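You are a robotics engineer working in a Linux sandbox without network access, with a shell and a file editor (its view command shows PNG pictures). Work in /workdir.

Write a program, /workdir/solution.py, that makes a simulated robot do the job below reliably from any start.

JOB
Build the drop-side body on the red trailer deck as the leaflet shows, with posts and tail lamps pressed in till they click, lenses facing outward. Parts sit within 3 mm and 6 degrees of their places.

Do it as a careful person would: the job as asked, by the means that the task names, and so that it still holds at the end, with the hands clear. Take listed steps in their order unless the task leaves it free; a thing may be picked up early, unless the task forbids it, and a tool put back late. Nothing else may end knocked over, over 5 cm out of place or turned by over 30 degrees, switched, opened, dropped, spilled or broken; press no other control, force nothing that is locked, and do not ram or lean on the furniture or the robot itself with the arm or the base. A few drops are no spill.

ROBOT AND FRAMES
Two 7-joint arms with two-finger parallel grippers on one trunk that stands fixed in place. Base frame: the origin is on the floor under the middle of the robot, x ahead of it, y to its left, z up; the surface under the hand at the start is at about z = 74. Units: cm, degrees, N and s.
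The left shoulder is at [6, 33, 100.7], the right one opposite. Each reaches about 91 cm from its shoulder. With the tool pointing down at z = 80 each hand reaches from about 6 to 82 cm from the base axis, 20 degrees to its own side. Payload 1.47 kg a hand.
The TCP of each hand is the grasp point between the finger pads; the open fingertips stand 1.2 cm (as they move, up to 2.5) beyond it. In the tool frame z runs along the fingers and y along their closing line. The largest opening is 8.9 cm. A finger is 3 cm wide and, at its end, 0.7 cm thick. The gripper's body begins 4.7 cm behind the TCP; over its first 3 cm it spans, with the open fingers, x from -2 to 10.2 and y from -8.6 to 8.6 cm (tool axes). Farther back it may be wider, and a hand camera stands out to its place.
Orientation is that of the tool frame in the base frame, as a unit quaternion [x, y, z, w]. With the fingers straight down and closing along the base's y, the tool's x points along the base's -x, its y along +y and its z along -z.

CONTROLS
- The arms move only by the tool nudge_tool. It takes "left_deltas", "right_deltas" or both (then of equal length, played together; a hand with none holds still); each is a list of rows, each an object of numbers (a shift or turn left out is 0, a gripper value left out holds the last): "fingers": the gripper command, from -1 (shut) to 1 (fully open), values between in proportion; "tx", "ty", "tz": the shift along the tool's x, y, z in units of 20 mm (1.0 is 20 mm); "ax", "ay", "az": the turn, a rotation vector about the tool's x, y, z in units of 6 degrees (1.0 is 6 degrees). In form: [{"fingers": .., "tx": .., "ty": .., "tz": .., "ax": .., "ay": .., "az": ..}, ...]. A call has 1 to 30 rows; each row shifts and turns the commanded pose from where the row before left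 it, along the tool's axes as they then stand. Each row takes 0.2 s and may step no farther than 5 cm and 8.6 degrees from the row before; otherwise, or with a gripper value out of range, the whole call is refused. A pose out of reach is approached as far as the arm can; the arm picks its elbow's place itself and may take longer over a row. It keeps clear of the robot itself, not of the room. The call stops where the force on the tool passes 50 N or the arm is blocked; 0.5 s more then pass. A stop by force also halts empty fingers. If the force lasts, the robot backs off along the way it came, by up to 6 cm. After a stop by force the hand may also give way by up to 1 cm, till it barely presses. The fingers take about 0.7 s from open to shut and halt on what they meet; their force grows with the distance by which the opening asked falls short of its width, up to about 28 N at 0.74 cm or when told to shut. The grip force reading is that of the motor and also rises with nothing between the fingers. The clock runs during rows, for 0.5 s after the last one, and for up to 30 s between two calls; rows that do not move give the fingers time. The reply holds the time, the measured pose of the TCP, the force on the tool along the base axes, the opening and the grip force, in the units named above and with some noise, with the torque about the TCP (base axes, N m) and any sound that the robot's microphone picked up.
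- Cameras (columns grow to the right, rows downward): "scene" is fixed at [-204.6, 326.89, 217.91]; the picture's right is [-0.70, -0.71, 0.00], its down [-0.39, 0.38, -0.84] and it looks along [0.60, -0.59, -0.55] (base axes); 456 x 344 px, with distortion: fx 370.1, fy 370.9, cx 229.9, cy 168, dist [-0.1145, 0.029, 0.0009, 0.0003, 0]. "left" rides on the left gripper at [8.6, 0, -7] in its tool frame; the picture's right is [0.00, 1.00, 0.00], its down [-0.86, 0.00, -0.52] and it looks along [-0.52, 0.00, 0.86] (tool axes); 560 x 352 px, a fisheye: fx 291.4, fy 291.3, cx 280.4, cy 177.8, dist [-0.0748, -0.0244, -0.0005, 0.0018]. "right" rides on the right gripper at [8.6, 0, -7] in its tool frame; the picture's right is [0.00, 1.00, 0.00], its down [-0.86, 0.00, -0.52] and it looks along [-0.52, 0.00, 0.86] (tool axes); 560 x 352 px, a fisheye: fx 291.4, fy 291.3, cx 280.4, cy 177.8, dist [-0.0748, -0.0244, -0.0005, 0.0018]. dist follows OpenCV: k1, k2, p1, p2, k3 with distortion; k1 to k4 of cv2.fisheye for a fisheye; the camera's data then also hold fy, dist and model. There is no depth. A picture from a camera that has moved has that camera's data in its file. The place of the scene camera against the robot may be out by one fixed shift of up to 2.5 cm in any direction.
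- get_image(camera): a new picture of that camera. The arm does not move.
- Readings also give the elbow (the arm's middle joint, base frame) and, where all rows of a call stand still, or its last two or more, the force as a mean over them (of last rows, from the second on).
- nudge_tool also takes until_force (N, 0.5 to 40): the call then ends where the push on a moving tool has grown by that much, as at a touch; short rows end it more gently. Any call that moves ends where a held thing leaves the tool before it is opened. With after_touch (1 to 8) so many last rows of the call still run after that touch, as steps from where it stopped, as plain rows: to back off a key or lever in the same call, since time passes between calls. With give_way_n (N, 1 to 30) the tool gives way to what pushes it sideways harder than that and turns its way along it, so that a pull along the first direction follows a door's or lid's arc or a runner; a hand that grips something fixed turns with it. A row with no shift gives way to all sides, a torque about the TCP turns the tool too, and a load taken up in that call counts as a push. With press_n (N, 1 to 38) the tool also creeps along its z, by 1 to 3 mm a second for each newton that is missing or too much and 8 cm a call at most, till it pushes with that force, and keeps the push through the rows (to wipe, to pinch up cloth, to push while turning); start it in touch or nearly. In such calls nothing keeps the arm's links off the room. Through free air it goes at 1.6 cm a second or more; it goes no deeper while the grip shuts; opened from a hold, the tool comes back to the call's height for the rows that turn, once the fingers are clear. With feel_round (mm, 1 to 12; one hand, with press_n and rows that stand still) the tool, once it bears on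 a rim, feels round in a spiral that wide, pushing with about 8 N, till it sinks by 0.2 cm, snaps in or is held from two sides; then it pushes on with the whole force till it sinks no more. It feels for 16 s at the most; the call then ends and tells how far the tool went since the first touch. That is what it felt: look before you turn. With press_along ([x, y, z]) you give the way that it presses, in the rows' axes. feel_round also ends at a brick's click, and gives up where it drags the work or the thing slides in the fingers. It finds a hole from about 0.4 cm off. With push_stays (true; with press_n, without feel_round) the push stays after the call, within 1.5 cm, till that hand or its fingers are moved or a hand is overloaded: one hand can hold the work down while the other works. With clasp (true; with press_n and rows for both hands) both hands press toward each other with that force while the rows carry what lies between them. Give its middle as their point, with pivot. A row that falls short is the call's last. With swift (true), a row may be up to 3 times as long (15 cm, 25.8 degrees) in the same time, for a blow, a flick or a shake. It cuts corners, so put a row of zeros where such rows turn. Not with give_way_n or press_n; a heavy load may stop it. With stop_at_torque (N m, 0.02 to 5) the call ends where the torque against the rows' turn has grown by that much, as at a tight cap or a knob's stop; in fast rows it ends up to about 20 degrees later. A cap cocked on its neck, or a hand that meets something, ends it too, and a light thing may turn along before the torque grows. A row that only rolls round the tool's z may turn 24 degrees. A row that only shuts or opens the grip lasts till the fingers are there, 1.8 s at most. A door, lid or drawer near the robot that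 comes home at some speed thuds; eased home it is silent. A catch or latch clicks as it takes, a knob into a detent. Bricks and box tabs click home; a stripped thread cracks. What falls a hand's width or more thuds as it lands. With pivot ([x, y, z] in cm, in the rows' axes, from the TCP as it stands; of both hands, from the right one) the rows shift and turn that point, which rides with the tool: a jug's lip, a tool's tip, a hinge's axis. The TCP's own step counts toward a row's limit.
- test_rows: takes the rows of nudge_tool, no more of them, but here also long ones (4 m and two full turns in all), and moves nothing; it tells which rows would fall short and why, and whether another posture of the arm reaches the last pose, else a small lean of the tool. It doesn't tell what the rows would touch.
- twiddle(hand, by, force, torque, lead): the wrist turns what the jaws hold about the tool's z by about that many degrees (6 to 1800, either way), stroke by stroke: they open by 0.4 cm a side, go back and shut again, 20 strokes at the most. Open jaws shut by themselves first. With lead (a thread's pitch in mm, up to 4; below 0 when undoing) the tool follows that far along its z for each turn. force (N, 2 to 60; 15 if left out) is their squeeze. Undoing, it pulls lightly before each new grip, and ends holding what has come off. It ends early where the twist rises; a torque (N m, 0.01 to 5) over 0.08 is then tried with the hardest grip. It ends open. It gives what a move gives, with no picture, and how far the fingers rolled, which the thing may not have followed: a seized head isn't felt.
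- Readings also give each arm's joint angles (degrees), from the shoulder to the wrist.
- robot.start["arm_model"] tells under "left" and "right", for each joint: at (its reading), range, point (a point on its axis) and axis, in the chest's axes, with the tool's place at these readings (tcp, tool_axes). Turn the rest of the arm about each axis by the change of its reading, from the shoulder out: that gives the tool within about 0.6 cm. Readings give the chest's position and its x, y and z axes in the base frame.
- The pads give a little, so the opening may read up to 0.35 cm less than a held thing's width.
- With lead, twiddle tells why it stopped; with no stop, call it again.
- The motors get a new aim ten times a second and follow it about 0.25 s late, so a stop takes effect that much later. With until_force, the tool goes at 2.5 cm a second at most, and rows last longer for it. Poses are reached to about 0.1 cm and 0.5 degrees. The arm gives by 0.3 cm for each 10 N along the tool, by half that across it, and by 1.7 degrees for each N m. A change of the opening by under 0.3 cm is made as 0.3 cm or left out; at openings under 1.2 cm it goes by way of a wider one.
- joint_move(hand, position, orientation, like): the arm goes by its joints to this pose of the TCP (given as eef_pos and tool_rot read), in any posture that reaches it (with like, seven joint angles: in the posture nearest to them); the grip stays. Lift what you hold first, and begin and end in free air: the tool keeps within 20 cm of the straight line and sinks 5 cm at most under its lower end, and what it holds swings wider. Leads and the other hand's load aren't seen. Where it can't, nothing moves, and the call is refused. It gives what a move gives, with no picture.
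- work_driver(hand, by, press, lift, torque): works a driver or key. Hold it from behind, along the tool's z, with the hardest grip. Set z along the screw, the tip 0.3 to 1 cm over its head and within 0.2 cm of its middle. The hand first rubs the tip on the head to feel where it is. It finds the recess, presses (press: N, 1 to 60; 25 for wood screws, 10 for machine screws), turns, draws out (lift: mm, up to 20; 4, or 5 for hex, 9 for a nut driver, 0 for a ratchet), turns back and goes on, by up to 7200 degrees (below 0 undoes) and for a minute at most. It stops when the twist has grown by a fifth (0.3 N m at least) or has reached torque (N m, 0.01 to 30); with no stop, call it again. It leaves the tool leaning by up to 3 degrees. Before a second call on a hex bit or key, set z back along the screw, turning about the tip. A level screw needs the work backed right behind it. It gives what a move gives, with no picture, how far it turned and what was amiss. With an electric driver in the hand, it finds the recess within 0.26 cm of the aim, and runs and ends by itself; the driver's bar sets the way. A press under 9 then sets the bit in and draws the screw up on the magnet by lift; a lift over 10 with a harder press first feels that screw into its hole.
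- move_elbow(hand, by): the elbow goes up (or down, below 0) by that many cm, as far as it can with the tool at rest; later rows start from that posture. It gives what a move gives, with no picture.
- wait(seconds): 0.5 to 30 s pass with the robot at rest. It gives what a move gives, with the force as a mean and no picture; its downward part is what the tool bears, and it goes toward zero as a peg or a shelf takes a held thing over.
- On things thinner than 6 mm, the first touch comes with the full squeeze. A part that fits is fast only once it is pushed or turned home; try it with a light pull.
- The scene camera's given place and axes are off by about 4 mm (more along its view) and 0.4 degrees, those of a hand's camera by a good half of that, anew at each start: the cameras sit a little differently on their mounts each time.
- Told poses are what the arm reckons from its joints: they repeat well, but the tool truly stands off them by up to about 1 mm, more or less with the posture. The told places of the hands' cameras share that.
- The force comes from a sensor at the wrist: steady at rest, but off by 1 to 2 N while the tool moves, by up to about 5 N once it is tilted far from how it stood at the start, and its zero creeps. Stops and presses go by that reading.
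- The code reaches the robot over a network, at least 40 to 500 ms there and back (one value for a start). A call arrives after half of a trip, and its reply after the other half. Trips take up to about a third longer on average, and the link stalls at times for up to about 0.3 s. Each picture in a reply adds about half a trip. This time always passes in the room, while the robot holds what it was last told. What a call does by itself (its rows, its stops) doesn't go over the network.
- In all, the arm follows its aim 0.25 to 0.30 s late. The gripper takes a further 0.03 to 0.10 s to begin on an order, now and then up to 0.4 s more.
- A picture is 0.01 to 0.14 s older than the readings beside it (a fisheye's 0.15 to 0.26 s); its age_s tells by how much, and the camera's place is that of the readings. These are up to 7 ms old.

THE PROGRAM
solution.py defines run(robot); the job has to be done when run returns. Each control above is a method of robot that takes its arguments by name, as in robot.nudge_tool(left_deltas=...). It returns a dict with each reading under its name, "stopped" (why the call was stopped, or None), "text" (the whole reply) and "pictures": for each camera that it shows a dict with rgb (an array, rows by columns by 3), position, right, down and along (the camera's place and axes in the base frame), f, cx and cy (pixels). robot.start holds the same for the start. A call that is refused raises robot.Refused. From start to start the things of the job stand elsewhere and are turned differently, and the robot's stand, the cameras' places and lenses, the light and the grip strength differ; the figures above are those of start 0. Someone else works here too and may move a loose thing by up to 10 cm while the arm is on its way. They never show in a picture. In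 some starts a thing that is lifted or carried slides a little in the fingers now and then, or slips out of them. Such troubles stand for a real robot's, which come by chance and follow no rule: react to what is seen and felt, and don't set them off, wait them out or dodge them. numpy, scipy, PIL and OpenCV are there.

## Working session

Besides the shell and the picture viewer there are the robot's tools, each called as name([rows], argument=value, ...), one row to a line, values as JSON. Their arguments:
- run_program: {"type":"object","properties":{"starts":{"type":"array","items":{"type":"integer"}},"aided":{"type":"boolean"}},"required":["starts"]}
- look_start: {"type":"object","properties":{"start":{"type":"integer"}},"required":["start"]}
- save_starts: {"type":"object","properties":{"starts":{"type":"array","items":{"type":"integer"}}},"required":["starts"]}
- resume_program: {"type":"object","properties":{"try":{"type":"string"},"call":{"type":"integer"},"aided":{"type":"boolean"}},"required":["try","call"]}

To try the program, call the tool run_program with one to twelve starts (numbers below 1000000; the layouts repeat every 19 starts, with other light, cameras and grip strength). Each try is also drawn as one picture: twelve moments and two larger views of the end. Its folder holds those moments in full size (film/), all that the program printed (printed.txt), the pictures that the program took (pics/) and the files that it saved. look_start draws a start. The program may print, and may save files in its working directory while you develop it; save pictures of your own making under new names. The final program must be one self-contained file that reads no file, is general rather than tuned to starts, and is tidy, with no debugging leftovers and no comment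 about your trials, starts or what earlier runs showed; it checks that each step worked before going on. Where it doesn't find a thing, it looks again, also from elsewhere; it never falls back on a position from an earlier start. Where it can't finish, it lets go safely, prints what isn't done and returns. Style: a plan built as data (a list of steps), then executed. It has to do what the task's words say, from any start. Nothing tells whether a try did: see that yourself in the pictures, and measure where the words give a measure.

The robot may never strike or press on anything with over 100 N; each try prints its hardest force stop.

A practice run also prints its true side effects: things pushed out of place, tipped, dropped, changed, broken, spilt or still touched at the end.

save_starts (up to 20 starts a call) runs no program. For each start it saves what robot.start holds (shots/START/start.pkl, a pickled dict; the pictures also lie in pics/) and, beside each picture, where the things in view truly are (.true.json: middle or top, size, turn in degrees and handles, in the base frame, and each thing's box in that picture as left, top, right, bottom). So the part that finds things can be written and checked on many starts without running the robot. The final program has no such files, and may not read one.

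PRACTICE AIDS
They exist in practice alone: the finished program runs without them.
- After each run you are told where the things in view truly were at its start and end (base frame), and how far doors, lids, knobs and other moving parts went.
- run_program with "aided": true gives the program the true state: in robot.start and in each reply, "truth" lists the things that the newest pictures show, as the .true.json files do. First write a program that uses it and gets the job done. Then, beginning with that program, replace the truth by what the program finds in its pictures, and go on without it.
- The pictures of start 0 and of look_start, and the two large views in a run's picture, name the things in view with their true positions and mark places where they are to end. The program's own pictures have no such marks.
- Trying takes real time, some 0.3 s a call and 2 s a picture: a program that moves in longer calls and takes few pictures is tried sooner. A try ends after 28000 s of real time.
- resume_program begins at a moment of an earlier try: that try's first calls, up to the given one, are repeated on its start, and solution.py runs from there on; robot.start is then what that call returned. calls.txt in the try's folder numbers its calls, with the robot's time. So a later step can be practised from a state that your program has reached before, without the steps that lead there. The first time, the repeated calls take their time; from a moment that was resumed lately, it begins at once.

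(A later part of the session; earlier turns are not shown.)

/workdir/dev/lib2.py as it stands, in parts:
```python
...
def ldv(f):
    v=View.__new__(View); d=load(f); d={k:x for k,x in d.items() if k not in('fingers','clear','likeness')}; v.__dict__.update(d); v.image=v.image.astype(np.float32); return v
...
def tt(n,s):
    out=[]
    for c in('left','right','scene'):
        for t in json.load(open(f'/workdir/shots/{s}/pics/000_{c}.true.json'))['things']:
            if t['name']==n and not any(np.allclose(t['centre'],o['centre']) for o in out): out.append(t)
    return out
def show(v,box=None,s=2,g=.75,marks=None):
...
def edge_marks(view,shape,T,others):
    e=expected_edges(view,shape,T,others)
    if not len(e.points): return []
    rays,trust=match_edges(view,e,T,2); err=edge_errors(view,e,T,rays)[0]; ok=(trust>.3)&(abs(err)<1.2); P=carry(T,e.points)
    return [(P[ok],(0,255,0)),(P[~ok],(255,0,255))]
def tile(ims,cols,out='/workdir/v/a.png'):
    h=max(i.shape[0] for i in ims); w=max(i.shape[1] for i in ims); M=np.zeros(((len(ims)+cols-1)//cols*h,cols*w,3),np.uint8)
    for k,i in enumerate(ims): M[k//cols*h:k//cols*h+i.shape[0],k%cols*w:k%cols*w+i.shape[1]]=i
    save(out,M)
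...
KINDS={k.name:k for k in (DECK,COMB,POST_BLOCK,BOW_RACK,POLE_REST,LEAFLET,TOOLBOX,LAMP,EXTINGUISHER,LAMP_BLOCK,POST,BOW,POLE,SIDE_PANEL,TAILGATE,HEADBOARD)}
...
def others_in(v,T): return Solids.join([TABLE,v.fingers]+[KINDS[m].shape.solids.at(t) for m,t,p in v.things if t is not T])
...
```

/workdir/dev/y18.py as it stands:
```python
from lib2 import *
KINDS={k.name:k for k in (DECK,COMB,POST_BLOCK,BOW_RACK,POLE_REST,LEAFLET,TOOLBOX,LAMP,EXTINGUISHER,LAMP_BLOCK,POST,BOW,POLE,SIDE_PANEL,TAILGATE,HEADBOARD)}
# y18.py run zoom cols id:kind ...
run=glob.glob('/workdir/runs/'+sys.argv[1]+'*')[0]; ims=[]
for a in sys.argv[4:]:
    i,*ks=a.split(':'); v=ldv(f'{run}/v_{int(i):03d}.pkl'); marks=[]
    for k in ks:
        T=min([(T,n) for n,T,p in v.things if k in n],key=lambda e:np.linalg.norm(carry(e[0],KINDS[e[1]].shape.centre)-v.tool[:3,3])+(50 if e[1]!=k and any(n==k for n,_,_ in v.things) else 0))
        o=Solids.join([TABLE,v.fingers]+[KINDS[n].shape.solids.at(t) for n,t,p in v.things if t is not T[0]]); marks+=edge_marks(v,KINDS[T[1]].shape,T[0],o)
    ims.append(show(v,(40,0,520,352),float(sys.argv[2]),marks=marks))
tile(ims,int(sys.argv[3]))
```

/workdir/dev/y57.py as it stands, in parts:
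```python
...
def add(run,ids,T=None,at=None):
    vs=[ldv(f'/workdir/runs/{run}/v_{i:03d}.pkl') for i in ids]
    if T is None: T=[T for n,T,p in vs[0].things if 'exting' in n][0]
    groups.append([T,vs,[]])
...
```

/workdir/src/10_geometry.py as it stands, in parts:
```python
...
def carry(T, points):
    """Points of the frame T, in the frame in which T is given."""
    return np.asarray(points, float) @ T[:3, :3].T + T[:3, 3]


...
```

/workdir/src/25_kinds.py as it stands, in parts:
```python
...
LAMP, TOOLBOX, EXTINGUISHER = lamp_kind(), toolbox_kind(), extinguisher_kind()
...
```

View /workdir/v/a.png

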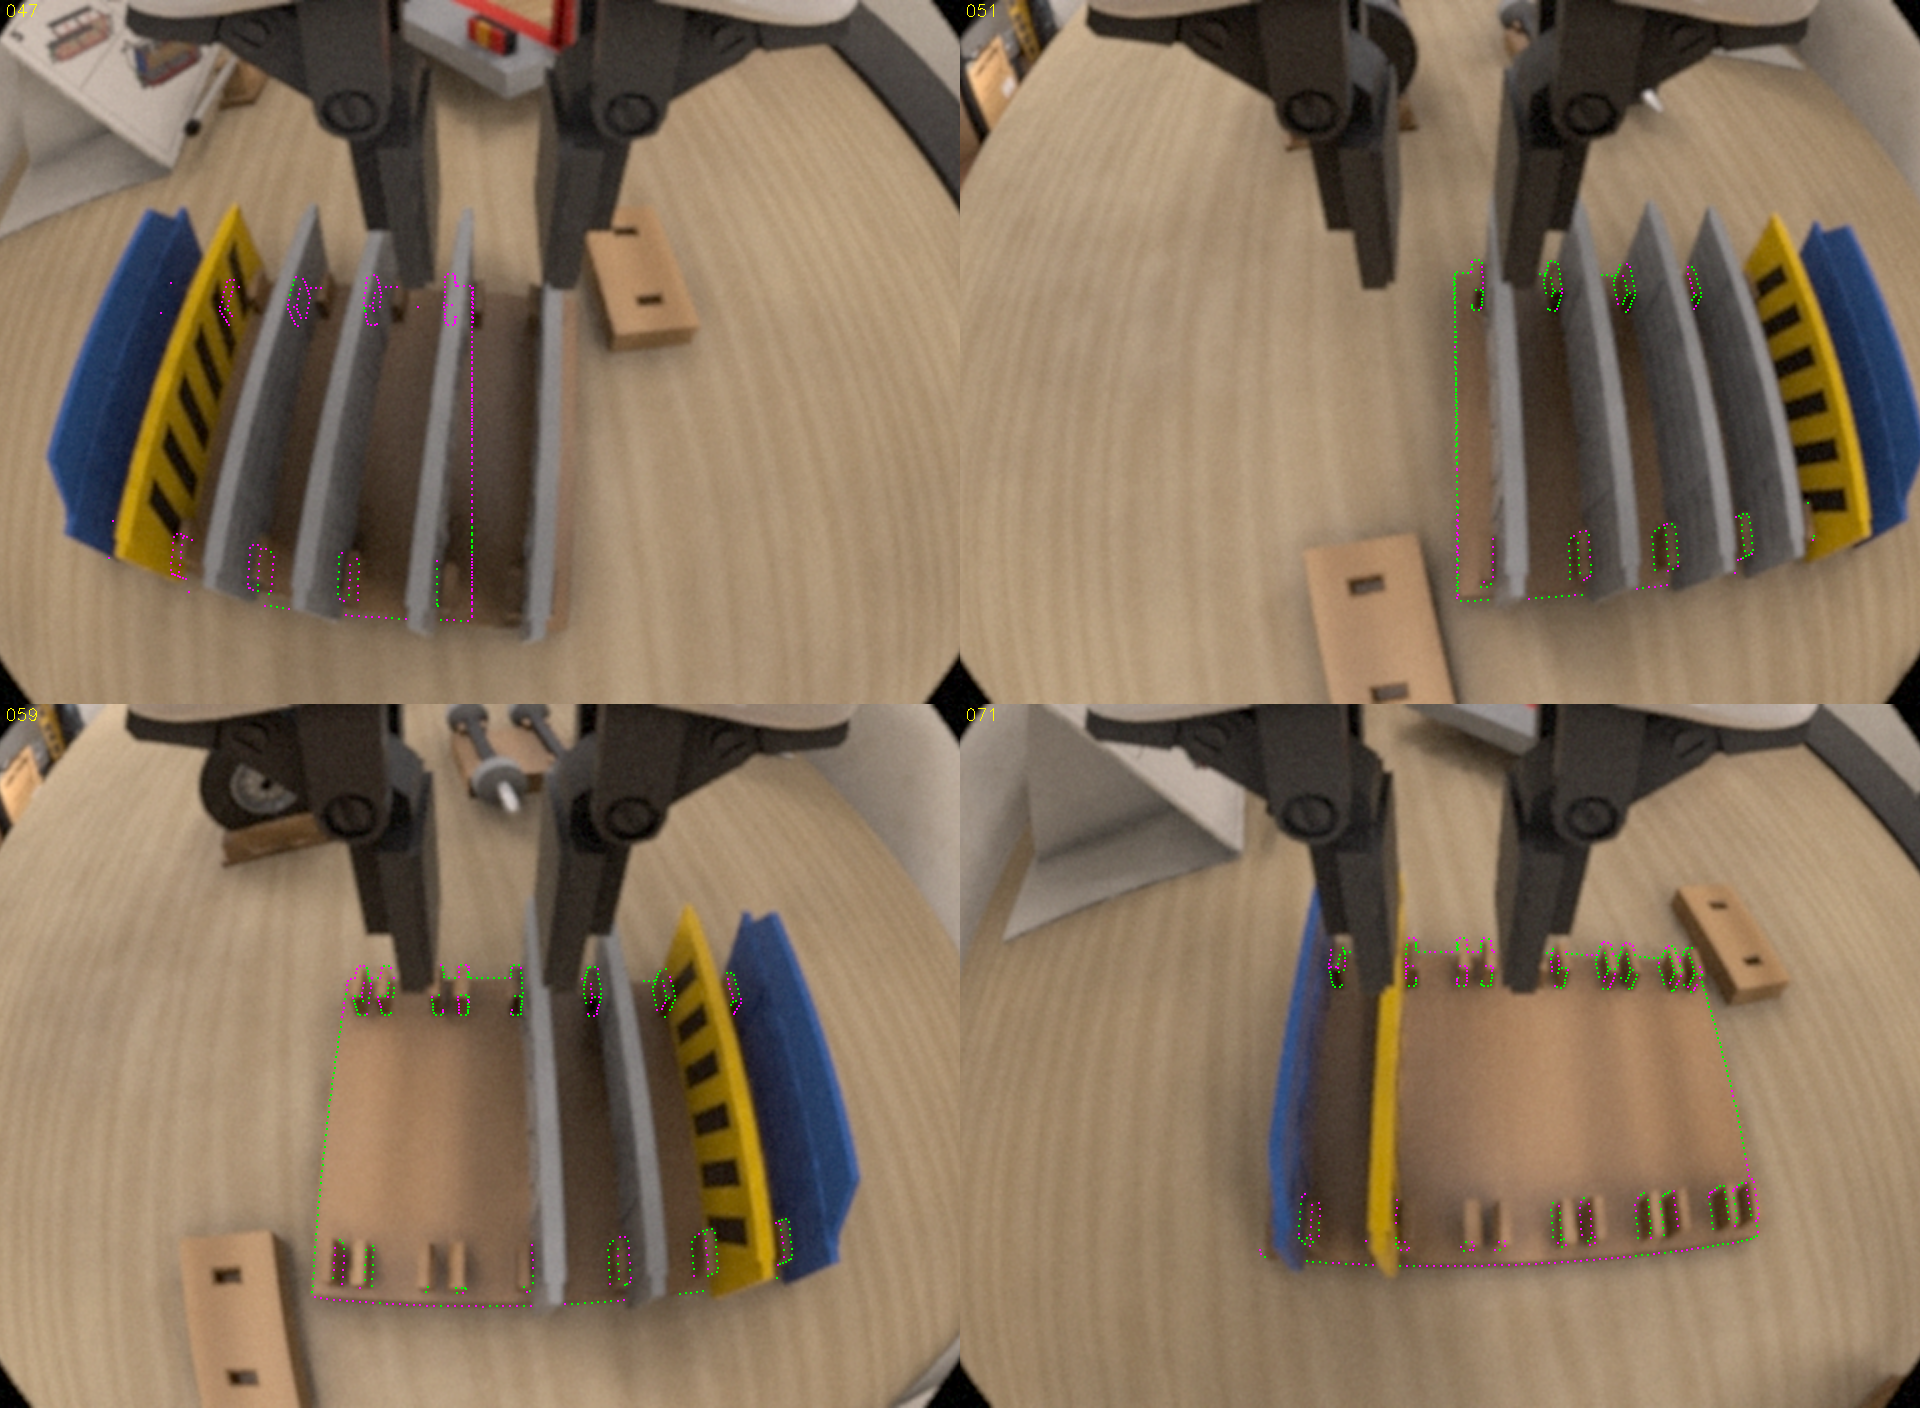

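```bash
cd /workdir && cat src/25_kinds.py && sed -n 1,80p src/40_arms.py
```

```text
# ---------------------------------------------------------------- the kinds of things, and how to hold them

FEW_LEANS = (0, -20, 20)
LEANS = (0, -15, 15, -30, 30, -45, 45)
STEEP_LEANS = LEANS + (-60, 60)


@dataclass(eq=False)
class Grip:
    """One way to hold a part."""
    tool: np.ndarray   # the pose of the TCP in the part's frame
    width: float
    cost: float = 0.0
    play: float = 1.6  # how much wider the fingers stand as they come and go
    hold: int = -1     # grips that differ only by a symmetry of the part share this number

    @property
    def opening(self):
        return min(WIDE_OPEN, self.width + self.play)

    def closes_at(self, opening):
        """Whether shut fingers with this reading can have the part between them."""
        return max(self.width - 0.38, 0.2) < opening < self.width + 0.4

    @cached_property
    def body(self):
        return hand_body(self.opening, self.width).at(self.tool)


def pinches(frame, width, depth, leans=LEANS, cost=0.0, play=Grip.play):
    """Grips that close along the y axis of a frame and reach down its z axis, so far past its origin."""
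    grips = []
    for lean in leans:
        tip = turn(y=lean) @ shift(-HALF_FINGER * np.clip(lean / 30, -1, 1))
        lowest = tip[2, 3] - HALF_FINGER * abs(tip[2, 0])
        tool = frame @ shift(z=-depth - lowest) @ tip @ DOWN @ shift(z=-fingertip(width))
        grips += [Grip(tool @ side, width, cost + (lean / 18) ** 2, play) for side in BOTH_SIDES]
    return grips


def even_turns(count):
    return [turn(z=360 * i / count) for i in range(count)]


@dataclass(eq=False)
class Kind:
    """What things of one kind look like and how they are handled."""
    name: str
    shape: Shape
    colours: tuple      # the colours that give it away
    rests: tuple = ()   # how it can lie on a flat top: its turn, and the yaw after which that looks the same
    twins: tuple = (np.eye(4),)  # the turns that leave it as it is
    holds: tuple = ()   # its grips, apart from those that its twins add
    entry: float = 0.0  # how far it sinks from the first touch of its socket to its seat
    clicks: bool = False
    load: tuple = ()    # the parts that it holds at first, with their poses
    slack: tuple = (0.45, 5.0)  # how far it may seem to be off its seat, in cm and degrees
    marks: tuple = ()   # the heights of dark lines on its faces that tell its top from its foot

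    @property
    def is_long(self):
        """Whether the hand that holds it sees it only edge on."""
        return self.shape.radius > 5

    @cached_property
    def grips(self):
        """All its holds and their twins, apart from those in which the palm would meet it."""
        grips = {}
        for number, hold in enumerate(self.holds):
            behind_fingers = hold.body.solids.subset(slice(6, None))
            if not behind_fingers.meet(self.shape.body.points, 0.0):
                for tool in (twin @ hold.tool for twin in self.twins):
                    grips.setdefault(tuple(np.round(tool, 2).ravel() + 0.0), replace(hold, tool=tool, hold=number))
        return list(grips.values())

    def twin_near(self, T, other):
        """Of the poses in which the thing looks as it does at T, the one that is turned least from another."""
        return min((T @ twin for twin in self.twins), key=lambda T: angle_between(T, other))

    def lying(self, height):
        """Its poses at rest on a top of this height, over the origin, each with its period of yaw."""
        return [(shift(z=height - carry(T, self.shape.face_points)[:, 2].min())
                 @ pose(-carry(T, self.shape.centre) * (1, 1, 0)) @ T, period) for T, period in self.rests]


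def lamp_kind():
    """A lying lamp is taken low by its ends, which leaves their upper half to the other hand."""
    front, back = shift(0.5) @ turn(y=90), shift(-0.5) @ turn(y=-90)
    holds = (pinches(shift(z=1.6), 3.4, 0.7, (0, -15, 15, -30, 30))
             + pinches(shift(z=-0.87) @ front, 3.4, 0.83, (0,), cost=1)
             + pinches(shift(z=-0.87) @ back, 3.4, 1.03, (0,), cost=1)
             + pinches(shift(z=0.8) @ front, 3.4, 0.83, STEEP_LEANS, play=1.2)
             + pinches(shift(z=0.2) @ front, 3.4, 0.83, (45, 52), cost=4)
             + pinches(shift(z=1.4) @ front, 3.4, 0.83, (-45, -52), cost=4)
             + pinches(shift(z=0.3) @ front @ turn(z=90), 2.64, 0.83, STEEP_LEANS, cost=3, play=1.2)
             + pinches(shift(z=0.8) @ back, 3.4, 1.03)
             + pinches(turn(x=180), 3.4, 0.62, (0, -30, 30), cost=2))
    rests = ((turn(y=-90), 360), (turn(y=90), 360), (turn(x=180), 360))
    return Kind("tail lamp", lamp_shape(), (RED, AMBER, BLACK), rests, holds=holds, entry=1.02, clicks=True)


def toolbox_kind():
    lid, end = shift(z=3.05), shift(0, 2.75, 1.5) @ turn(x=-90)
    holds = (pinches(lid @ turn(z=90), 2.8, 1.7) + pinches(lid, 5.6, 1.7, cost=1)
             + pinches(shift(1.39, 0, -0.45) @ turn(y=90), 5.5, 2.0, (0,), cost=2)
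             + pinches(shift(1.39, 0, 1.5) @ turn(y=90), 5.5, 2.0, FEW_LEANS, cost=3)
             + pinches(turn(x=180), 5.5, 1.2, cost=3) + pinches(turn(x=180) @ turn(z=90), 2.7, 1.2, cost=3)
             + pinches(end @ turn(z=90), 2.8, 1.5, cost=3))
    rests = ((np.eye(4), 180), (turn(y=90), 360), (turn(x=180), 180), (turn(x=90), 360))
    return Kind("toolbox", toolbox_shape(), (GREEN,), rests, BOTH_SIDES, holds, POCKET_DEPTH)


def extinguisher_kind():
    holds = (pinches(shift(z=3.4), 1.35, 1.9, STEEP_LEANS)
             + pinches(shift(0.65, 0, -0.3) @ turn(y=90), 1.35, 1.12, (0, 20), cost=2)
             + pinches(shift(0.65, 0, 1.7) @ turn(y=90), 1.35, 1.12, cost=2))
    rests = ((np.eye(4), 1), (turn(y=90), 360))
    return Kind("fire extinguisher", extinguisher_shape(), (RED,), rests, even_turns(12), holds, POCKET_DEPTH)


def post_kind():
    holds = pinches(shift(z=POST_HEIGHT), 1.6, 2.45) + pinches(turn(x=180), 1.6, 1.5, FEW_LEANS, cost=3)
    for z, leans in ((0.9, (0, 20)), (2.6, LEANS), (4.4, (0, -20))):
        holds += pinches(shift(0.8, 0, z) @ turn(y=90), 1.6, 1.35, leans, cost=2)
    return Kind("post", post_shape(), (RED,), ((turn(y=90), 360),), even_turns(4), holds, 1.3, clicks=True)


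def panel_kind(name, colour, marks, height=4.6, thickness=0.6, **looks):
    holds = pinches(shift(7.55, 0, 2.3) @ turn(y=90), thickness, 2.6, cost=4)
    for x, cost in ((0, 0), (2.5, 1), (4.5, 2.5)):
        holds += pinches(shift(x, 0, height), thickness, 1.9, STEEP_LEANS, cost)
    for x in (0, 4.5):
        holds += pinches(shift(x) @ turn(y=180), thickness, 1.9, cost=4)
    for x in (0, -3.8, 3.8) + ((-2.0, 2.0) if "crest" in looks else (-6.0, 6.0)):
        holds += pinches(shift(x, 0.3, height / 2) @ turn(x=-90), height, 0.47, FEW_LEANS, 3 + abs(x) / 2, play=1.2)
    rests = ((turn(x=90), 360),)
    return Kind(name, panel_shape(colour, **looks), (colour,), rests, BOTH_SIDES, holds, POST_HEIGHT,
                slack=(0.16, 3.0), marks=marks)


def bow_kind():
    holds = pinches(shift(z=CRADLE_HEIGHT), 1.0, 1.1) + pinches(shift(4.0, 0, 6.63), 1.0, 1.1, cost=2)
    for x, z, slope in ((2.6, 6.52, 3), (4.4, 6.3, 8), (6.4, 5.85, 23), (8.0, 3.0, 90)):
        for side in (1, -1):
            station = shift(side * x, 0, z) @ turn(y=side * slope)
            holds += pinches(station @ shift(y=0.5) @ turn(x=-90), 0.55, 0.85, FEW_LEANS, cost=2 + x / 3)
        if slope > 10:
            holds += pinches(station @ shift(z=0.27), 1.0, 1.1, (0, -30, 30), cost=30)
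    holds += pinches(shift(3.0, 0, 6.25) @ turn(y=180), 1.0, 1.1, (0, -30, 30), cost=5)
    return Kind("roof bow", bow_shape(), (STEEL,), ((turn(x=90), 360),), BOTH_SIDES, holds, 1.1, slack=(0.3, 2.5))


def pole_kind():
    holds = []
    for x, cost in ((3.2, 0), (6.0, 1), (12.8, 6), (15.2, 9)):
        holds += pinches(shift(x), 0.8, 0.9, (0, -20, 20, -40, 40, 60), cost)
        holds += pinches(shift(x), 0.8, 0.35, (0,), cost + 4)
    twins = [side @ turn(x=roll) for side in BOTH_SIDES for roll in range(0, 360, 20)]
    return Kind("ridge pole", pole_shape(), (STEEL,), ((np.eye(4), 180),), twins, holds, 1.1, slack=(0.16, 3.0))


def holder_kind(name, shape, colours, period, load=(), holds=()):
    return Kind(name, shape, colours, ((np.eye(4), period),), holds=holds, load=load)


LAMP, TOOLBOX, EXTINGUISHER = lamp_kind(), toolbox_kind(), extinguisher_kind()
POST, BOW, POLE = post_kind(), bow_kind(), pole_kind()
SIDE_PANEL = panel_kind("side panel", GREY, (1.02, 2.04, 3.06))
TAILGATE = panel_kind("tailgate", YELLOW, (0.75,), stripes=True)
HEADBOARD = panel_kind("headboard", BLUE, (), 6.8, 0.46, crest=True)

DECK = holder_kind("deck", deck_shape(), (RED, GREY), 360)
LEDGES = Shape.of(ledge_pieces(), 0.2)
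POST_BLOCK = holder_kind("post block", board_shape(7.05, 4.4, 2.0), (RED,), 180,
                         [(POST, shift(x, y, 2.0)) for x in (-4.7, 0, 4.7) for y in (-2.35, 2.35)])
COMB = holder_kind("panel comb", comb_shape(), (GREY, YELLOW, BLUE), 360,
                   [(kind, shift(0, 3.3 * (slot - 2.5), 0.8))
                    for slot, kind in enumerate([SIDE_PANEL] * 4 + [TAILGATE, HEADBOARD])],
                   [grip for x in (-5.8, 5.8) for y in (-8.25, -4.95, 8.25)
                    for grip in pinches(shift(x, y, 2.2), 1.5, 0.8, (0, -15, 15), play=0.9)])
BOW_RACK = holder_kind("bow rack", board_shape(9.15, 5.4, 1.0), (STEEL,), 180,
                       [(BOW, shift(0, y, 1.0)) for y in (-4, 0, 4)])
POLE_REST = holder_kind("pole rest", pole_rest_shape(), (STEEL, BROWN), 180, [(POLE, shift(z=3.4))])
LAMP_BLOCK = holder_kind("lamp block", lamp_block_shape(), (BROWN,), 180)
LEAFLET = holder_kind("leaflet", leaflet_shape(), (WHITE,), 360)


# ---------------------------------------------------------------- the plan, in the leaflet's order

@dataclass(eq=False)
class Step:
    """Parts of one kind that go to these seats on the deck, in any order."""
    kind: Kind
    seats: list


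PLAN = [
    Step(LAMP, [shift(x, y) for x, y in LAMP_SLOTS]),
    Step(EXTINGUISHER, [shift(-19.97, 4.53, -POCKET_DEPTH)]),
    Step(TOOLBOX, [shift(-19.95, -2.4, -POCKET_DEPTH)]),
    Step(POST, [shift(x, y) for x, y in POST_HOLES]),
    Step(SIDE_PANEL, [shift(x, y) for x in (-8, 8) for y in (-8, 8)]),
    Step(TAILGATE, [shift(16) @ turn(z=90)]),
    Step(HEADBOARD, [shift(-16) @ turn(z=90)]),
    Step(BOW, [shift(x, 0, POST_HEIGHT) @ turn(z=90) for x in (-16, 0, 16)]),
    Step(POLE, [shift(z=POST_HEIGHT + CRADLE_HEIGHT + 0.45)]),
]


# ---------------------------------------------------------------- the arms

WRIST = 24.7  # how far the wrist's middle lies behind the TCP


class Trouble(Exception):
    """A move did not go as planned; planning anew may help."""


class Impasse(Exception):
    """The job cannot be finished."""


class Kinematics:
    """The joints of one arm.  Every method works on many postures at once."""

    def __init__(self, start, hand):
        model = start["arm_model"][hand]
        chest = pose(start["chest position"], np.array(start["chest axes"]).T)
        self.rest, self.limits = np.array(model["at"]), np.array(model["range"])
        self.points, self.axes = carry(chest, model["point"]), unit(np.array(model["axis"]) @ chest[:3, :3].T)
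        self.tool = chest @ pose(model["tcp"], Rotation.from_matrix(np.array(model["tool_axes"]).T).as_matrix())
        self.shoulder = self.points[0]

    def forward(self, joints):
        """The tool's poses, and the points and axes of the joints."""
        count = len(joints)
        R, t = np.tile(np.eye(3), (count, 1, 1)), np.zeros((count, 3))
        points, axes = np.empty((count, 7, 3)), np.empty((count, 7, 3))
        for i, angle in enumerate(np.radians(joints - self.rest).T):
            points[:, i], axes[:, i] = R @ self.points[i] + t, R @ self.axes[i]
            K = np.cross(np.eye(3), self.axes[i])
            R = R @ (np.eye(3) + np.sin(angle)[:, None, None] * K + (1 - np.cos(angle))[:, None, None] * (K @ K))
            t = points[:, i] - R @ self.points[i]
        tools = np.tile(np.eye(4), (count, 1, 1))
        tools[:, :3, :3], tools[:, :3, 3] = R @ self.tool[:3, :3], R @ self.tool[:3, 3] + t
        return tools, points, axes

    def slack(self, tools):
        """How much farther the arm could stretch at these poses."""
        way = tools[..., :3, 2]
        wrist = tools[..., :3, 3] - WRIST * way - self.shoulder
        along = (wrist * way).sum(axis=-1)
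        across = np.sqrt(np.maximum((wrist * wrist).sum(axis=-1) - along ** 2, 0))
        return 64.8 - np.hypot(along, across - 7.6)

    def solve(self, tools):
        """Elbow-up postures for these poses, and the strain of each: infinite where there is none."""
        tools = np.asarray(tools).reshape(-1, 4, 4)
        joints, strain = np.zeros((len(tools), 7)), np.full(len(tools), np.inf)
        slack = self.slack(tools)
        some = slack > 0.5
        goal, free = tools[some], [0, 1, 3, 4, 5, 6]
        wrist = goal[:, :3, 3] - WRIST * goal[:, :3, 2] - self.shoulder
        q = np.tile([0.0, 15, 0, 90, 0, 70, 0], (len(goal), 1))
        q[:, 0] = np.degrees(np.arctan2(wrist[:, 1], wrist[:, 0])) * self.axes[0, 2]
        now, _, axes = self.forward(q)
        between_x = np.swapaxes(now[:, :3, :3], 1, 2) @ goal[:, :3, :3]
        roll = np.arctan2(between_x[:, 1, 0] - between_x[:, 0, 1], between_x[:, 0, 0] + between_x[:, 1, 1])
        q[:, 6] = np.degrees(roll) * np.sign(self.axes[6] @ self.tool[:3, 2])
        busy = np.ones(len(goal), bool)
        for _ in range(30):
            if not busy.any():
                break
            now, points, axes = self.forward(q[busy])
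            twisted = Rotation.from_matrix(goal[busy, :3, :3] @ np.swapaxes(now[:, :3, :3], 1, 2)).as_rotvec()
            error = np.c_[goal[busy, :3, 3] - now[:, :3, 3], 30 * twisted]
            J = np.concatenate([np.cross(axes, now[:, None, :3, 3] - points), 30 * axes], axis=2)[:, free]
            step = np.degrees(np.linalg.solve(J @ np.swapaxes(J, 1, 2) + np.eye(6), J @ error[..., None])[..., 0])
            step *= np.minimum(1, 25 / (np.abs(step).max(axis=1, keepdims=True) + 1e-9))
            q[np.ix_(busy, free)] += step
            q[:, 3] = np.clip(q[:, 3], 24, 175)
            busy[busy] = np.linalg.norm(error, axis=1) > 0.05
        q[:, [0, 4, 6]] = (q[:, [0, 4, 6]] + 180) % 360 - 180
        margin = np.minimum(q - self.limits[:, 0], self.limits[:, 1] - q).min(axis=1)
        cost = (np.maximum(0, 3 - slack[some]) * 6 + np.maximum(0, 30 - margin) * 0.6
                + np.maximum(0, 35 - q[:, 5]) * 0.6 + np.maximum(0, 12 - q[:, 5]) * 3)
        joints[some], strain[some] = q, np.where(~busy & (margin > 8) & (q[:, 5] > 1), cost, np.inf)
```

```bash
cd /workdir/dev && python - <<'E'
from lib2 import *
print(tt('panel comb',12)[:1]); print([ (t['name'],t['centre']) for t in tt('tailgate',12)+tt('headboard',12)])
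for i in (46,47,71,72,73):
    v=ldv(f'/workdir/runs/035_start12/v_{i:03d}.pkl')
    print(i,[(n,np.round(carry(T,KINDS[n].shape.centre),2)) for n,T,p in v.things if n in('tailgate','headboard','panel comb')],[(t['name'],t['centre'],t.get('tilt')) for t in (v.truth or []) if t['name'] in('tailgate','headboard','panel comb')])
E
python y18.py 035_start12 2 2 71:tailgate:headboard 72:tailgate:headboard 73:tailgate:headboard
```

```text
[]
[('headboard', [80.3, 27.8, 78.2])]
46 [('panel comb', array([72.17, 28.71, 75.1 ])), ('tailgate', array([77.09, 28.12, 77.1 ])), ('headboard', array([80.36, 27.73, 78.2 ]))] [('headboard', [75.9, 27.4, 78.2], 7)]
47 [('panel comb', array([72.17, 28.71, 75.1 ])), ('tailgate', array([77.09, 28.12, 77.1 ])), ('headboard', array([80.36, 27.73, 78.2 ]))] [('headboard', [75.9, 27.4, 78.2], 7)]
71 [('panel comb', array([68.24, 28.81, 75.07])), ('tailgate', array([73.08, 27.77, 77.07])), ('headboard', array([76.31, 27.08, 78.17]))] [('headboard', [75.9, 27.4, 78.2], 7)]
72 [('panel comb', array([68.21, 28.92, 75.07])), ('tailgate', array([73.03, 27.79, 77.07])), ('headboard', array([76.28, 27.21, 78.17]))] [('headboard', [75.9, 27.4, 78.2], 7)]
73 [('panel comb', array([68.19, 28.74, 75.07])), ('tailgate', array([73.01, 27.55, 77.06])), ('headboard', array([76.26, 27.03, 78.17]))] [('headboard', [75.9, 27.4, 78.2], 7)]
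```

View /workdir/v/a.png

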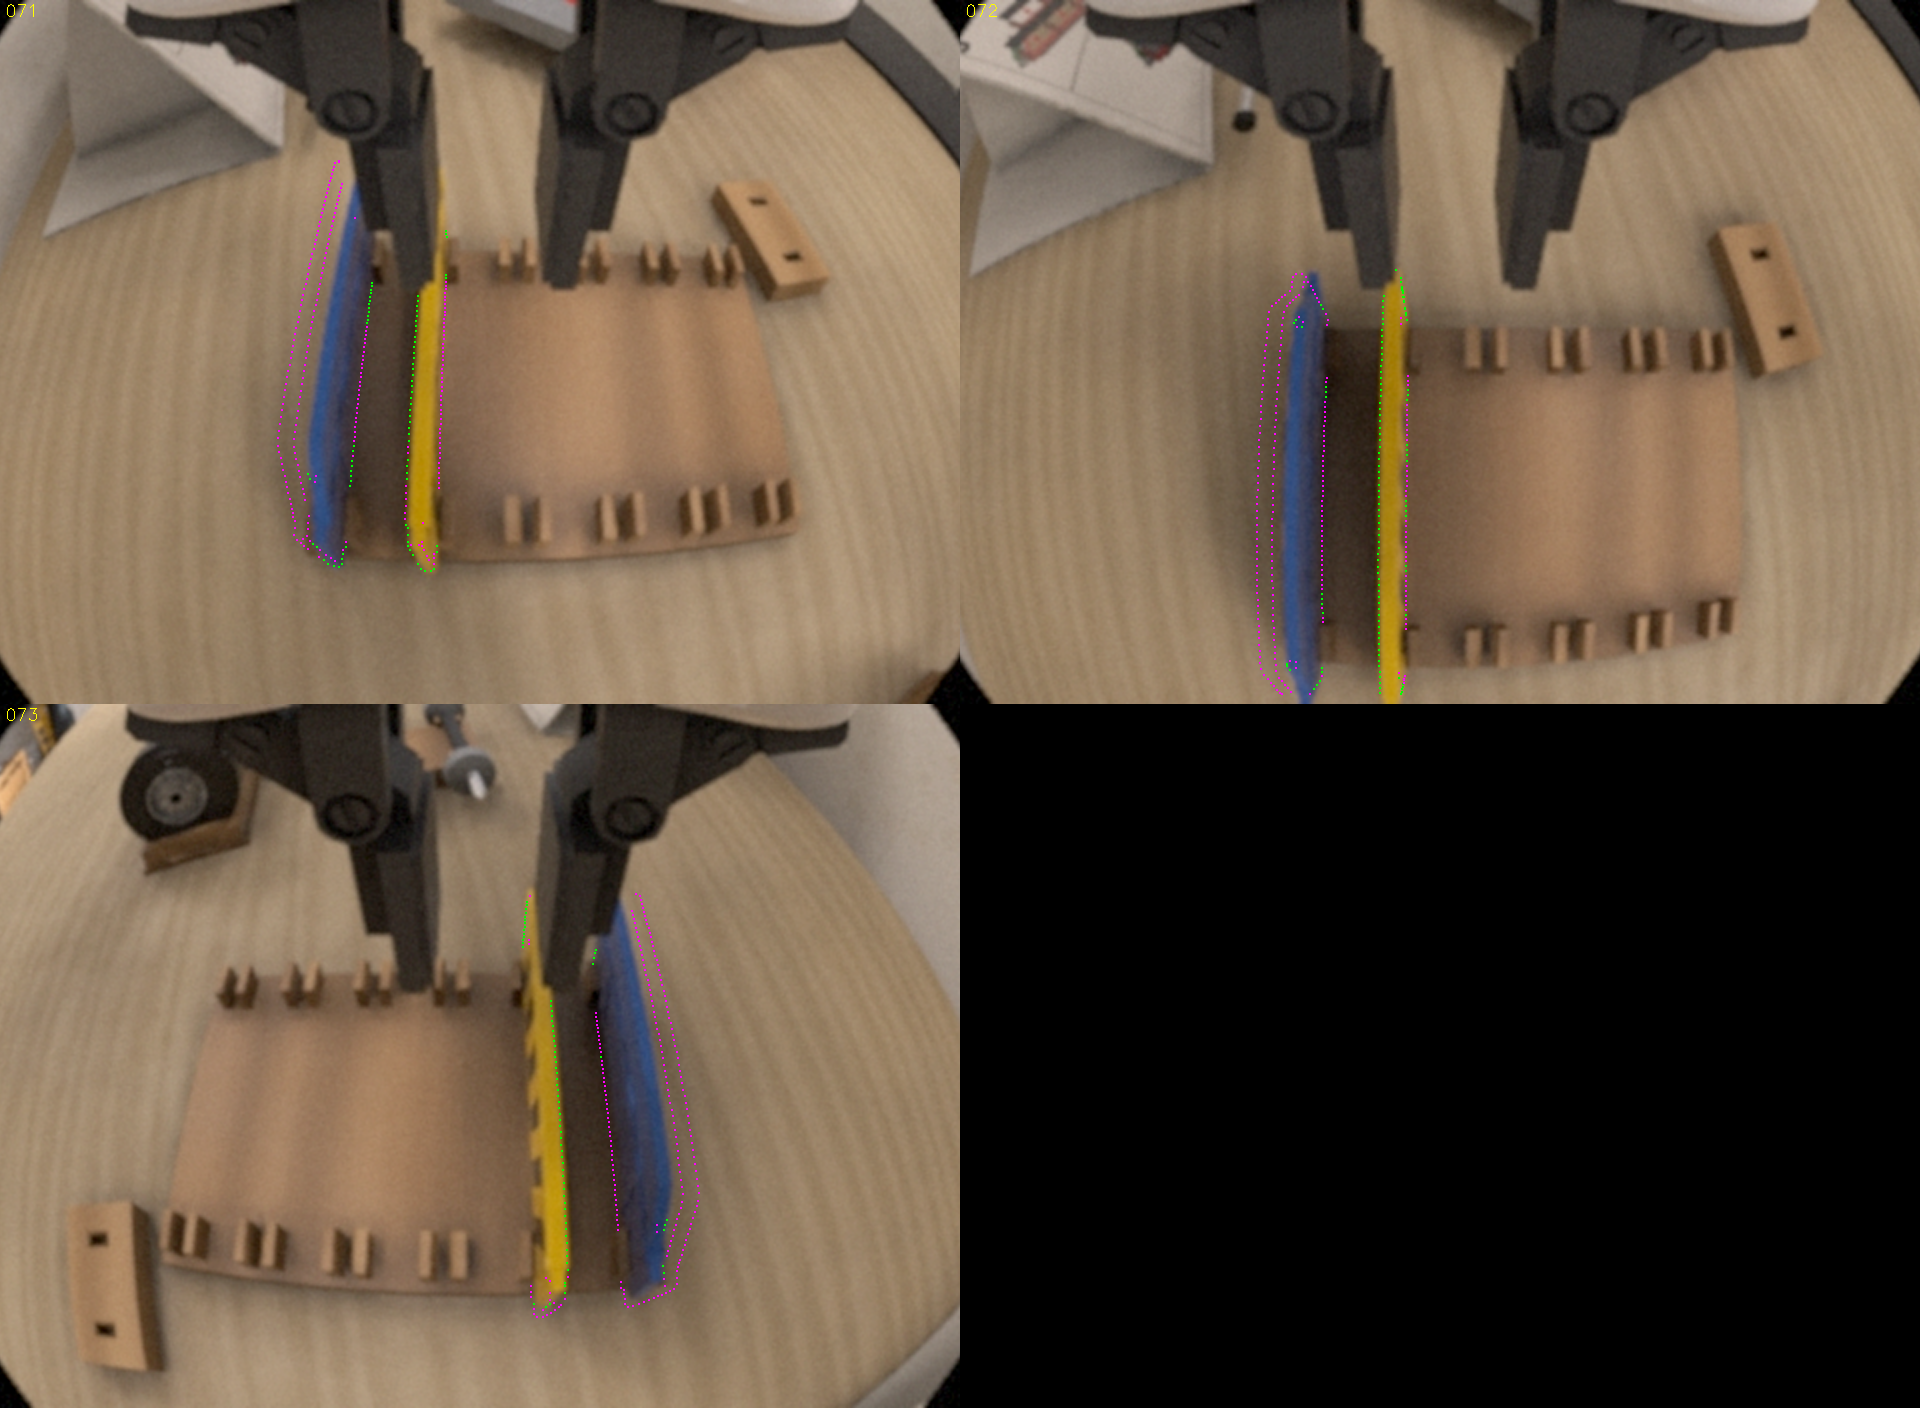

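```bash
cd /workdir && for r in runs/02[5-9]_* runs/03[0-4]_*; do if ! grep -q -E "FORCED|KNOCK" $r/log.txt 2>/dev/null; then echo "$(basename $r): $(grep -h -E 'TROUBLE' $r/log.txt | sed 's/  TROUBLE the //' | sort | uniq -c | awk '{$1=$1};1' | tr '\n' ';') | $(grep -v 'Trying' $r/printed.txt | tr '\n' ';')"; fi; done 2>&1 | cut -c1-260
```

```text
025_start30:  | Stopped: dev limit.;Not done: 3 x roof bow.;Not done: 1 x ridge pole.;
026_start20:  | 
026_start32:  | 
026_start33: 1 fingers missed the ridge pole;1 fingers missed the tail lamp;1 ridge pole does not sit right;2 ridge pole lies otherwise than it seemed;1 ridge pole was not in its place;1 tail lamp lies otherwise than it seemed; | 
026_start34: 1 fingers missed the tail lamp;1 tail lamp had to be pulled into the open;1 tail lamp was not where it had been; | 
026_start35: 1 fingers missed the tail lamp;1 tail lamp was not where it had been; | 
026_start36: 12 TROUBLE there is no clear way for the left hand; | Stopped: there is no clear way for the left hand.;Not done: 2 x side panel.;Not done: 1 x tailgate.;Not done: 1 x headboard.;Not done: 3 x roof bow.;Not done: 1 x ridge pole.;
026_start37: 2 TROUBLE there is no clear way for the left hand;5 tailgate does not go in; | 
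026_start45: 1 fingers missed the toolbox;1 toolbox was not where it had been; | 
027_start38:  | 
027_start40:  | 
027_start41:  | 
027_start42: 1 tail lamp had to be pulled into the open;1 tail lamp is not in its place; | Stopped: no hand can bring a tail lamp to its place.;Not done: 1 x tail lamp.;Not done: 1 x fire extinguisher.;Not done: 1 x toolbox.;Not done: 6 x post.;Not done: 4 x s
027_start43:  | 
027_start44:  | 
027_start46:  | 
027_start47: 1 TROUBLE there is no clear way for the right hand;1 side panel slipped out of the fingers; | 
027_start48: 1 fire extinguisher is not in its place; | 
027_start49: 1 tail lamp is not in its place; | 
027_start50: 1 side panel is not in its place; | 
027_start55: 3 TROUBLE there is no clear way for the left hand;1 TROUBLE there is no clear way for the right hand;1 right hand met something on its way;1 roof bow slipped out of the fingers; | 
028_start42:  | 
028_start49: 1 toolbox had to be pulled into the open; | 
028_start51:  | 
028_start52: 1 fingers missed the tail lamp;1 pole rest was not where it had been;1 side panel does not sit right;1 tail lamp was not where it had been; | 
028_start53: 10 TROUBLE there is no clear way for the left hand;3 tail lamp had to be pulled into the open; | Stopped: there is no clear way for the left hand.;Not done: 1 x tail lamp.;Not done: 1 x fire extinguisher.;Not done: 1 x toolbox.;Not done: 6 x post.
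028_start60: 13 TROUBLE there is no clear way for the left hand;3 TROUBLE there is no clear way for the right hand;5 fingers missed the roof bow;1 roof bow lies otherwise than it seemed;1 roof bow slipped out of the fingers;1 roof bow was not where it had been
028_start61: 1 fire extinguisher slipped out of the fingers;11 headboard had to be pulled into the open;1 headboard slipped out of the fingers; | Stopped: the headboard had to be pulled into the open.;Not done: 1 x headboard.;Not done: 3 x roof bow.;Not done: 
028_start68:  | 
grep: runs/029_start53/log.txt: No such file or directory
029_start53:  |  [0, 0, 0, 100, 0, 80, 128] z107 ok [16, 0, -15, 100, 0, 80, 128] ; [42, -2, 0, 121, -45, 91, 128] z102 ok [35, -2, 7, 121, -45, 91, 128] ;A [0, 19, 0, 91, 26, 116, -149] z102 ok [-3, 19, 3, 91, 25, 116, -148] ; [42, -2, 0, 121, -45, 91, 128] z
grep: runs/030_start53/log.txt: No such file or directory
030_start53:  | [ 29.  18.  18. 128. -49.  78. 153.];A0 [0, 19, 0, 91, 26, 116, -149] z102 ok [-2, 19, 2, 91, 26, 116, -148]  w5.0; [42, -2, 0, 121, -45, 91, 128] z102 ok [36, -2, 6, 121, -45, 91, 128]  w5.0;A [0, 19, 0, 91, 26, 116, -149] z102 ok [-2, 19, 2, 
grep: runs/031_start53/log.txt: No such file or directory
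031_start53:  | [ 27.  -3.  15. 121. -44.  91. 128.];A0 [0, 19, 0, 91, 26, 116, -149] z102 REF it found no way there; nothing moved; [42, -2, 0, 121, -45, 91, 128] z102 ok [27, -2, 14, 121, -45, 91, 128]  w3.4;A [0, 19, 0, 91, 26, 116, -149] z102 REF it found 
032_start53: 4 TROUBLE there is no clear way for the right hand;1 TROUBLE there is no view of the headboard;1 tail lamp had to be pulled into the open; | 
032_start54: 1 headboard slipped out of the fingers; | 
032_start56:  | 
032_start57: 1 fingers missed the side panel;2 fire extinguisher was not where it had been;1 panel comb was not where it had been;1 side panel had to be pulled into the open;3 side panel lies otherwise than it seemed;1 side panel slipped out of the fingers;1 s
032_start58:  | 
032_start59: 1 fire extinguisher was not where it had been; | 
032_start60: 1 TROUBLE there is no clear way for the right hand;1 headboard slipped out of the fingers; | 
032_start61: 1 fire extinguisher slipped out of the fingers;1 post slipped out of the fingers; | 
033_start62:  | 
033_start63:  | 
033_start64: 1 TROUBLE there is no clear way for the right hand;1 toolbox had to be pulled into the open; | 
033_start65: 1 fingers missed the toolbox;1 ridge pole does not sit right;1 toolbox was not where it had been; | 
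033_start66: 1 deck was not where it had been;1 fingers missed the toolbox;1 post slipped out of the fingers;1 toolbox was not where it had been; | 
033_start67:  | 
033_start69:  | 
033_start70: 1 left hand met something on its way; | 
034_start66: 1 deck was not where it had been;1 fingers missed the post;1 post was not where it had been; | 
```

```bash
cd /workdir && sed -n 80,200p src/40_arms.py && grep -n "def hand_body" -A32 src/20_shapes.py && grep -n "def finger_pieces" -B8 -A16 src/20_shapes.py
```

```text
        joints[some], strain[some] = q, np.where(~busy & (margin > 8) & (q[:, 5] > 1), cost, np.inf)
        return joints, strain


class Arm:
    """One arm: its latest readings, the pose that it was last told, its camera and what it holds."""

    def __init__(self, robot, hand):
        self.robot, self.hand = robot, hand
        self.kinematics = Kinematics(robot.start, hand)
        self.side = np.sign(self.kinematics.shoulder[1])
        self.berth = shift(27, 40 * self.side, 108) @ turn(z=180) @ DOWN  # where it waits while the other works
        self.partner = self.load = self.grip = self.stopped = None
        self.clicked = False
        self.read(robot.start)
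        self.aim = self.took_at = self.T
        picture = robot.start["pictures"][hand]
        self.told_mount = self.mount = inverse(self.T) @ camera_pose(picture)
        self.balance = white_balance(picture["rgb"])

    def read(self, reply):
        rotation = Rotation.from_quat(reply[self.hand + "_tool_rot"]).as_matrix()
        self.T = pose(reply[self.hand + "_eef_pos"], rotation)
        self.joints = np.array(reply[self.hand + "_joint angles"], float)
        self.opening = float(reply[self.hand + "_width"])

    def _call(self, control, **arguments):
        """Runs a control, notes its readings and any click, and checks that both hands still have their loads."""
        reply = control(**arguments)
        self.read(reply)
        self.partner.read(reply)
        self.stopped = reply.get("stopped")
        self.clicked |= any(sound in str(reply.get("heard")) for sound in ("snap", "click"))
        for arm in (self, self.partner):
            if arm.load is not None and arm.opening < arm.grip.width and not arm.grip.closes_at(arm.opening):
                part, arm.load, arm.grip, self.aim = arm.load, None, None, self.T
                part.lose()
                raise Trouble("the %s slipped out of the fingers" % part.kind.name)

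    @property
    def body(self):
        """The room that the hand and its load need, in the tool's frame."""
        hand = hand_body(round(self.opening, 1))
        return hand if self.load is None else Body.join([hand, self.load.kind.shape.body.at(self.load.local)])

    @property
    def solids(self):
        return Solids.of(finger_pieces(self.opening) + housing_pieces()).at(self.T)

    @property
    def downward(self):
        """The way down in the tool's axes."""
        return [float(x) for x in -self.T[2, :3]]

    def look(self):
        picture = self.robot.get_image(camera=self.hand)["pictures"][self.hand]
        self.T = camera_pose(picture) @ inverse(self.told_mount)
        return View(self.hand, picture, self.T, self.mount, self.balance, self.opening)

    def _play(self, rows, **options):
        self._call(self.robot.nudge_tool, **{self.hand + "_deltas": rows}, **options)

    def slide(self, *targets, pace=4.0, still=0, **options):
        """Moves the tool in straight lines through the targets, at so many cm a row; False if it was stopped."""
        rows, passed = [], [self.aim]
        for target in targets:
            count = max(1, int(np.ceil(max(distance(self.aim, target) / pace, angle_between(self.aim, target) / 8))))
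            way = [between(self.aim, target, i / count) for i in range(count + 1)]
            rows += [dict(zip(("tx", "ty", "tz", "ax", "ay", "az"),
                              map(float, six_of(inverse(a) @ b) / (2, 2, 2, 6, 6, 6)))) for a, b in zip(way, way[1:])]
            self.aim = target
            passed += way[1:]
        rows += [{"tz": 0.0} for _ in range(still)]
        for first in range(0, len(rows), 30):
            self._play(rows[first:first + 30], **options)
            if self.stopped and "row's line" in self.stopped and targets:
                line = [between(a, b, share) for a, b in zip(passed, passed[1:]) for share in np.linspace(0, 1, 21)]
                self.aim = min(line, key=lambda T: distance(T, self.T))
            elif self.stopped or "press_n" in options:
                self.aim = self.T
            if self.stopped:
                return False
        if distance(self.aim, self.T) > 0.25 or angle_between(self.aim, self.T) > 1.0:
            self.aim = self.T
        return True

    def set_fingers(self, opening):
        self._play([{"fingers": float(np.clip(2 * opening / WIDE_OPEN - 1, -1, 1))}])
        if self.stopped:
            self.aim = self.T

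    def swing(self, target, posture, splits=2):
        """Goes to a pose by the joints, in shorter legs if that is refused; False if it did not get there."""
        try:
            self._call(self.robot.joint_move, hand=self.hand, position=target[:3, 3].tolist(),
                       orientation=Rotation.from_matrix(target[:3, :3]).as_quat().tolist(), like=posture.tolist())
        except self.robot.Refused:
            halfway = (self.joints + posture) / 2
            legs = ((self.kinematics.forward(halfway[None])[0][0], halfway), (target, posture))
            return splits > 0 and all(self.swing(*leg, splits - 1) for leg in legs)
        arrived = not self.stopped and distance(self.T, target) < 1.0
        self.aim = target if arrived else self.T
        return arrived
138:def hand_body(opening, shut_to=None):
139-    """The room that a hand needs: itself with a margin that is narrow at the fingers and wider behind them."""
140-    pieces = finger_pieces(opening, shut_to) + housing_pieces()
141-    margins = [0.1] * 4 + [0.3] * 2 + [0.6] * (len(pieces) - 6)
142-    shape = Shape.of([(frame, half + margin, colour, is_round)
143-                      for (frame, half, colour, is_round), margin in zip(pieces, margins)], 1.0)
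144-    return Body(shape.solids, np.vstack([shape.edge_points, shape.face_points]))
113-DOWN = turn(y=180)
114-
115-
116-def fingertip(opening):
117-    """How far the fingertips stand beyond the TCP."""
118-    return float(np.interp(opening, (2.7, 4.3, 5.8, 7.4, WIDE_OPEN), (2.5, 2.35, 2.1, 1.7, 1.2)))
119-
120-
121:def finger_pieces(opening, shut_to=None):
122-    """The fingers with their links and the palm; with shut_to, all the room that they sweep in shutting."""
123-    shut_to = opening if shut_to is None else shut_to
124-    tip, inner, outer = fingertip(shut_to), shut_to / 2, opening / 2
125-    return ([block(BLACK, HALF_FINGER, (inner, outer + 0.7), (tip - 1.6, tip), side) for side in BOTH_SIDES]
126-            + [block(BLACK, HALF_FINGER, (inner, outer + 1.3), (tip - 4.4, tip - 1.6), side) for side in BOTH_SIDES]
127-            + [block(BLACK, 1.6, (inner + 0.3, outer + 2.8), (tip - 6.4, tip - 4.4), side) for side in BOTH_SIDES]
128-            + [block(BLACK, 2.0, outer + 4.3, (-9.0, tip - 6.4))])
129-
130-
131-def housing_pieces():
132-    """The gripper's housing, its camera and the wrist."""
133-    return [block(ANY, 3.6, 5.4, (-17.0, -7.0)), block(ANY, (-5.9, -3.0), 1.8, (-12.0, -7.8)),
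134-            block(ANY, (3.0, 10.9), 2.4, (-10.6, -6.3)), rod(ANY, 4.8, (-30.0, -17.0))]
135-
136-
137-@lru_cache(maxsize=None)
```

```bash
cd /workdir/dev && cat > y63.py <<'E'
from lib2 import *
run='/workdir/runs/035_start17'
ims=[]
for i in (26,27,28,29,30,31):
    v=ldv(f'{run}/v_{i:03d}.pkl'); L=[(T,p) for n,T,p in v.things if n=='tail lamp']; T,p=min(L,key=lambda e:np.linalg.norm(e[0][:3,3]-v.tool[:3,3])) if i<31 else (T,p)
    o=others_in(v,T); c=carry(T,LAMP.shape.centre)
    print(i,p,c,[(t['name'],t['centre'],t.get('tilt')) for t in (v.truth or []) if 'lamp' in t['name']])
    ims.append(show(v,(c,150,110),4,marks=edge_marks(v,LAMP.shape,T,o)))
tile(ims,3)
E
python y63.py
```

```text
26 NoneType [56.35 29.37 74.6 ] [('tail lamp', [56.4, 29.4, 74.6], 90), ('tail lamp', [25.5, -17.0, 79.0], 0), ('tail lamp block', [54.2, 18.0, 74.8], 0)]
27 Arm [59.08 -0.13 91.15] [('tail lamp', [59.2, 0.0, 91.0], 61)]
28 Arm [59.16 -0.08 91.06] [('tail lamp', [59.2, 0.0, 91.0], 61)]
29 Arm [ 24.9  -27.87  81.7 ] [('tail lamp', [24.7, -28.0, 81.5], 1), ('tail lamp', [25.5, -17.0, 79.0], 0)]
30 Thing [ 24.79 -27.84  78.86] [('tail lamp', [24.1, -27.8, 79.2], 90), ('tail lamp', [25.5, -17.0, 79.0], 0)]
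31 Thing [ 24.79 -27.84  78.86] []
```

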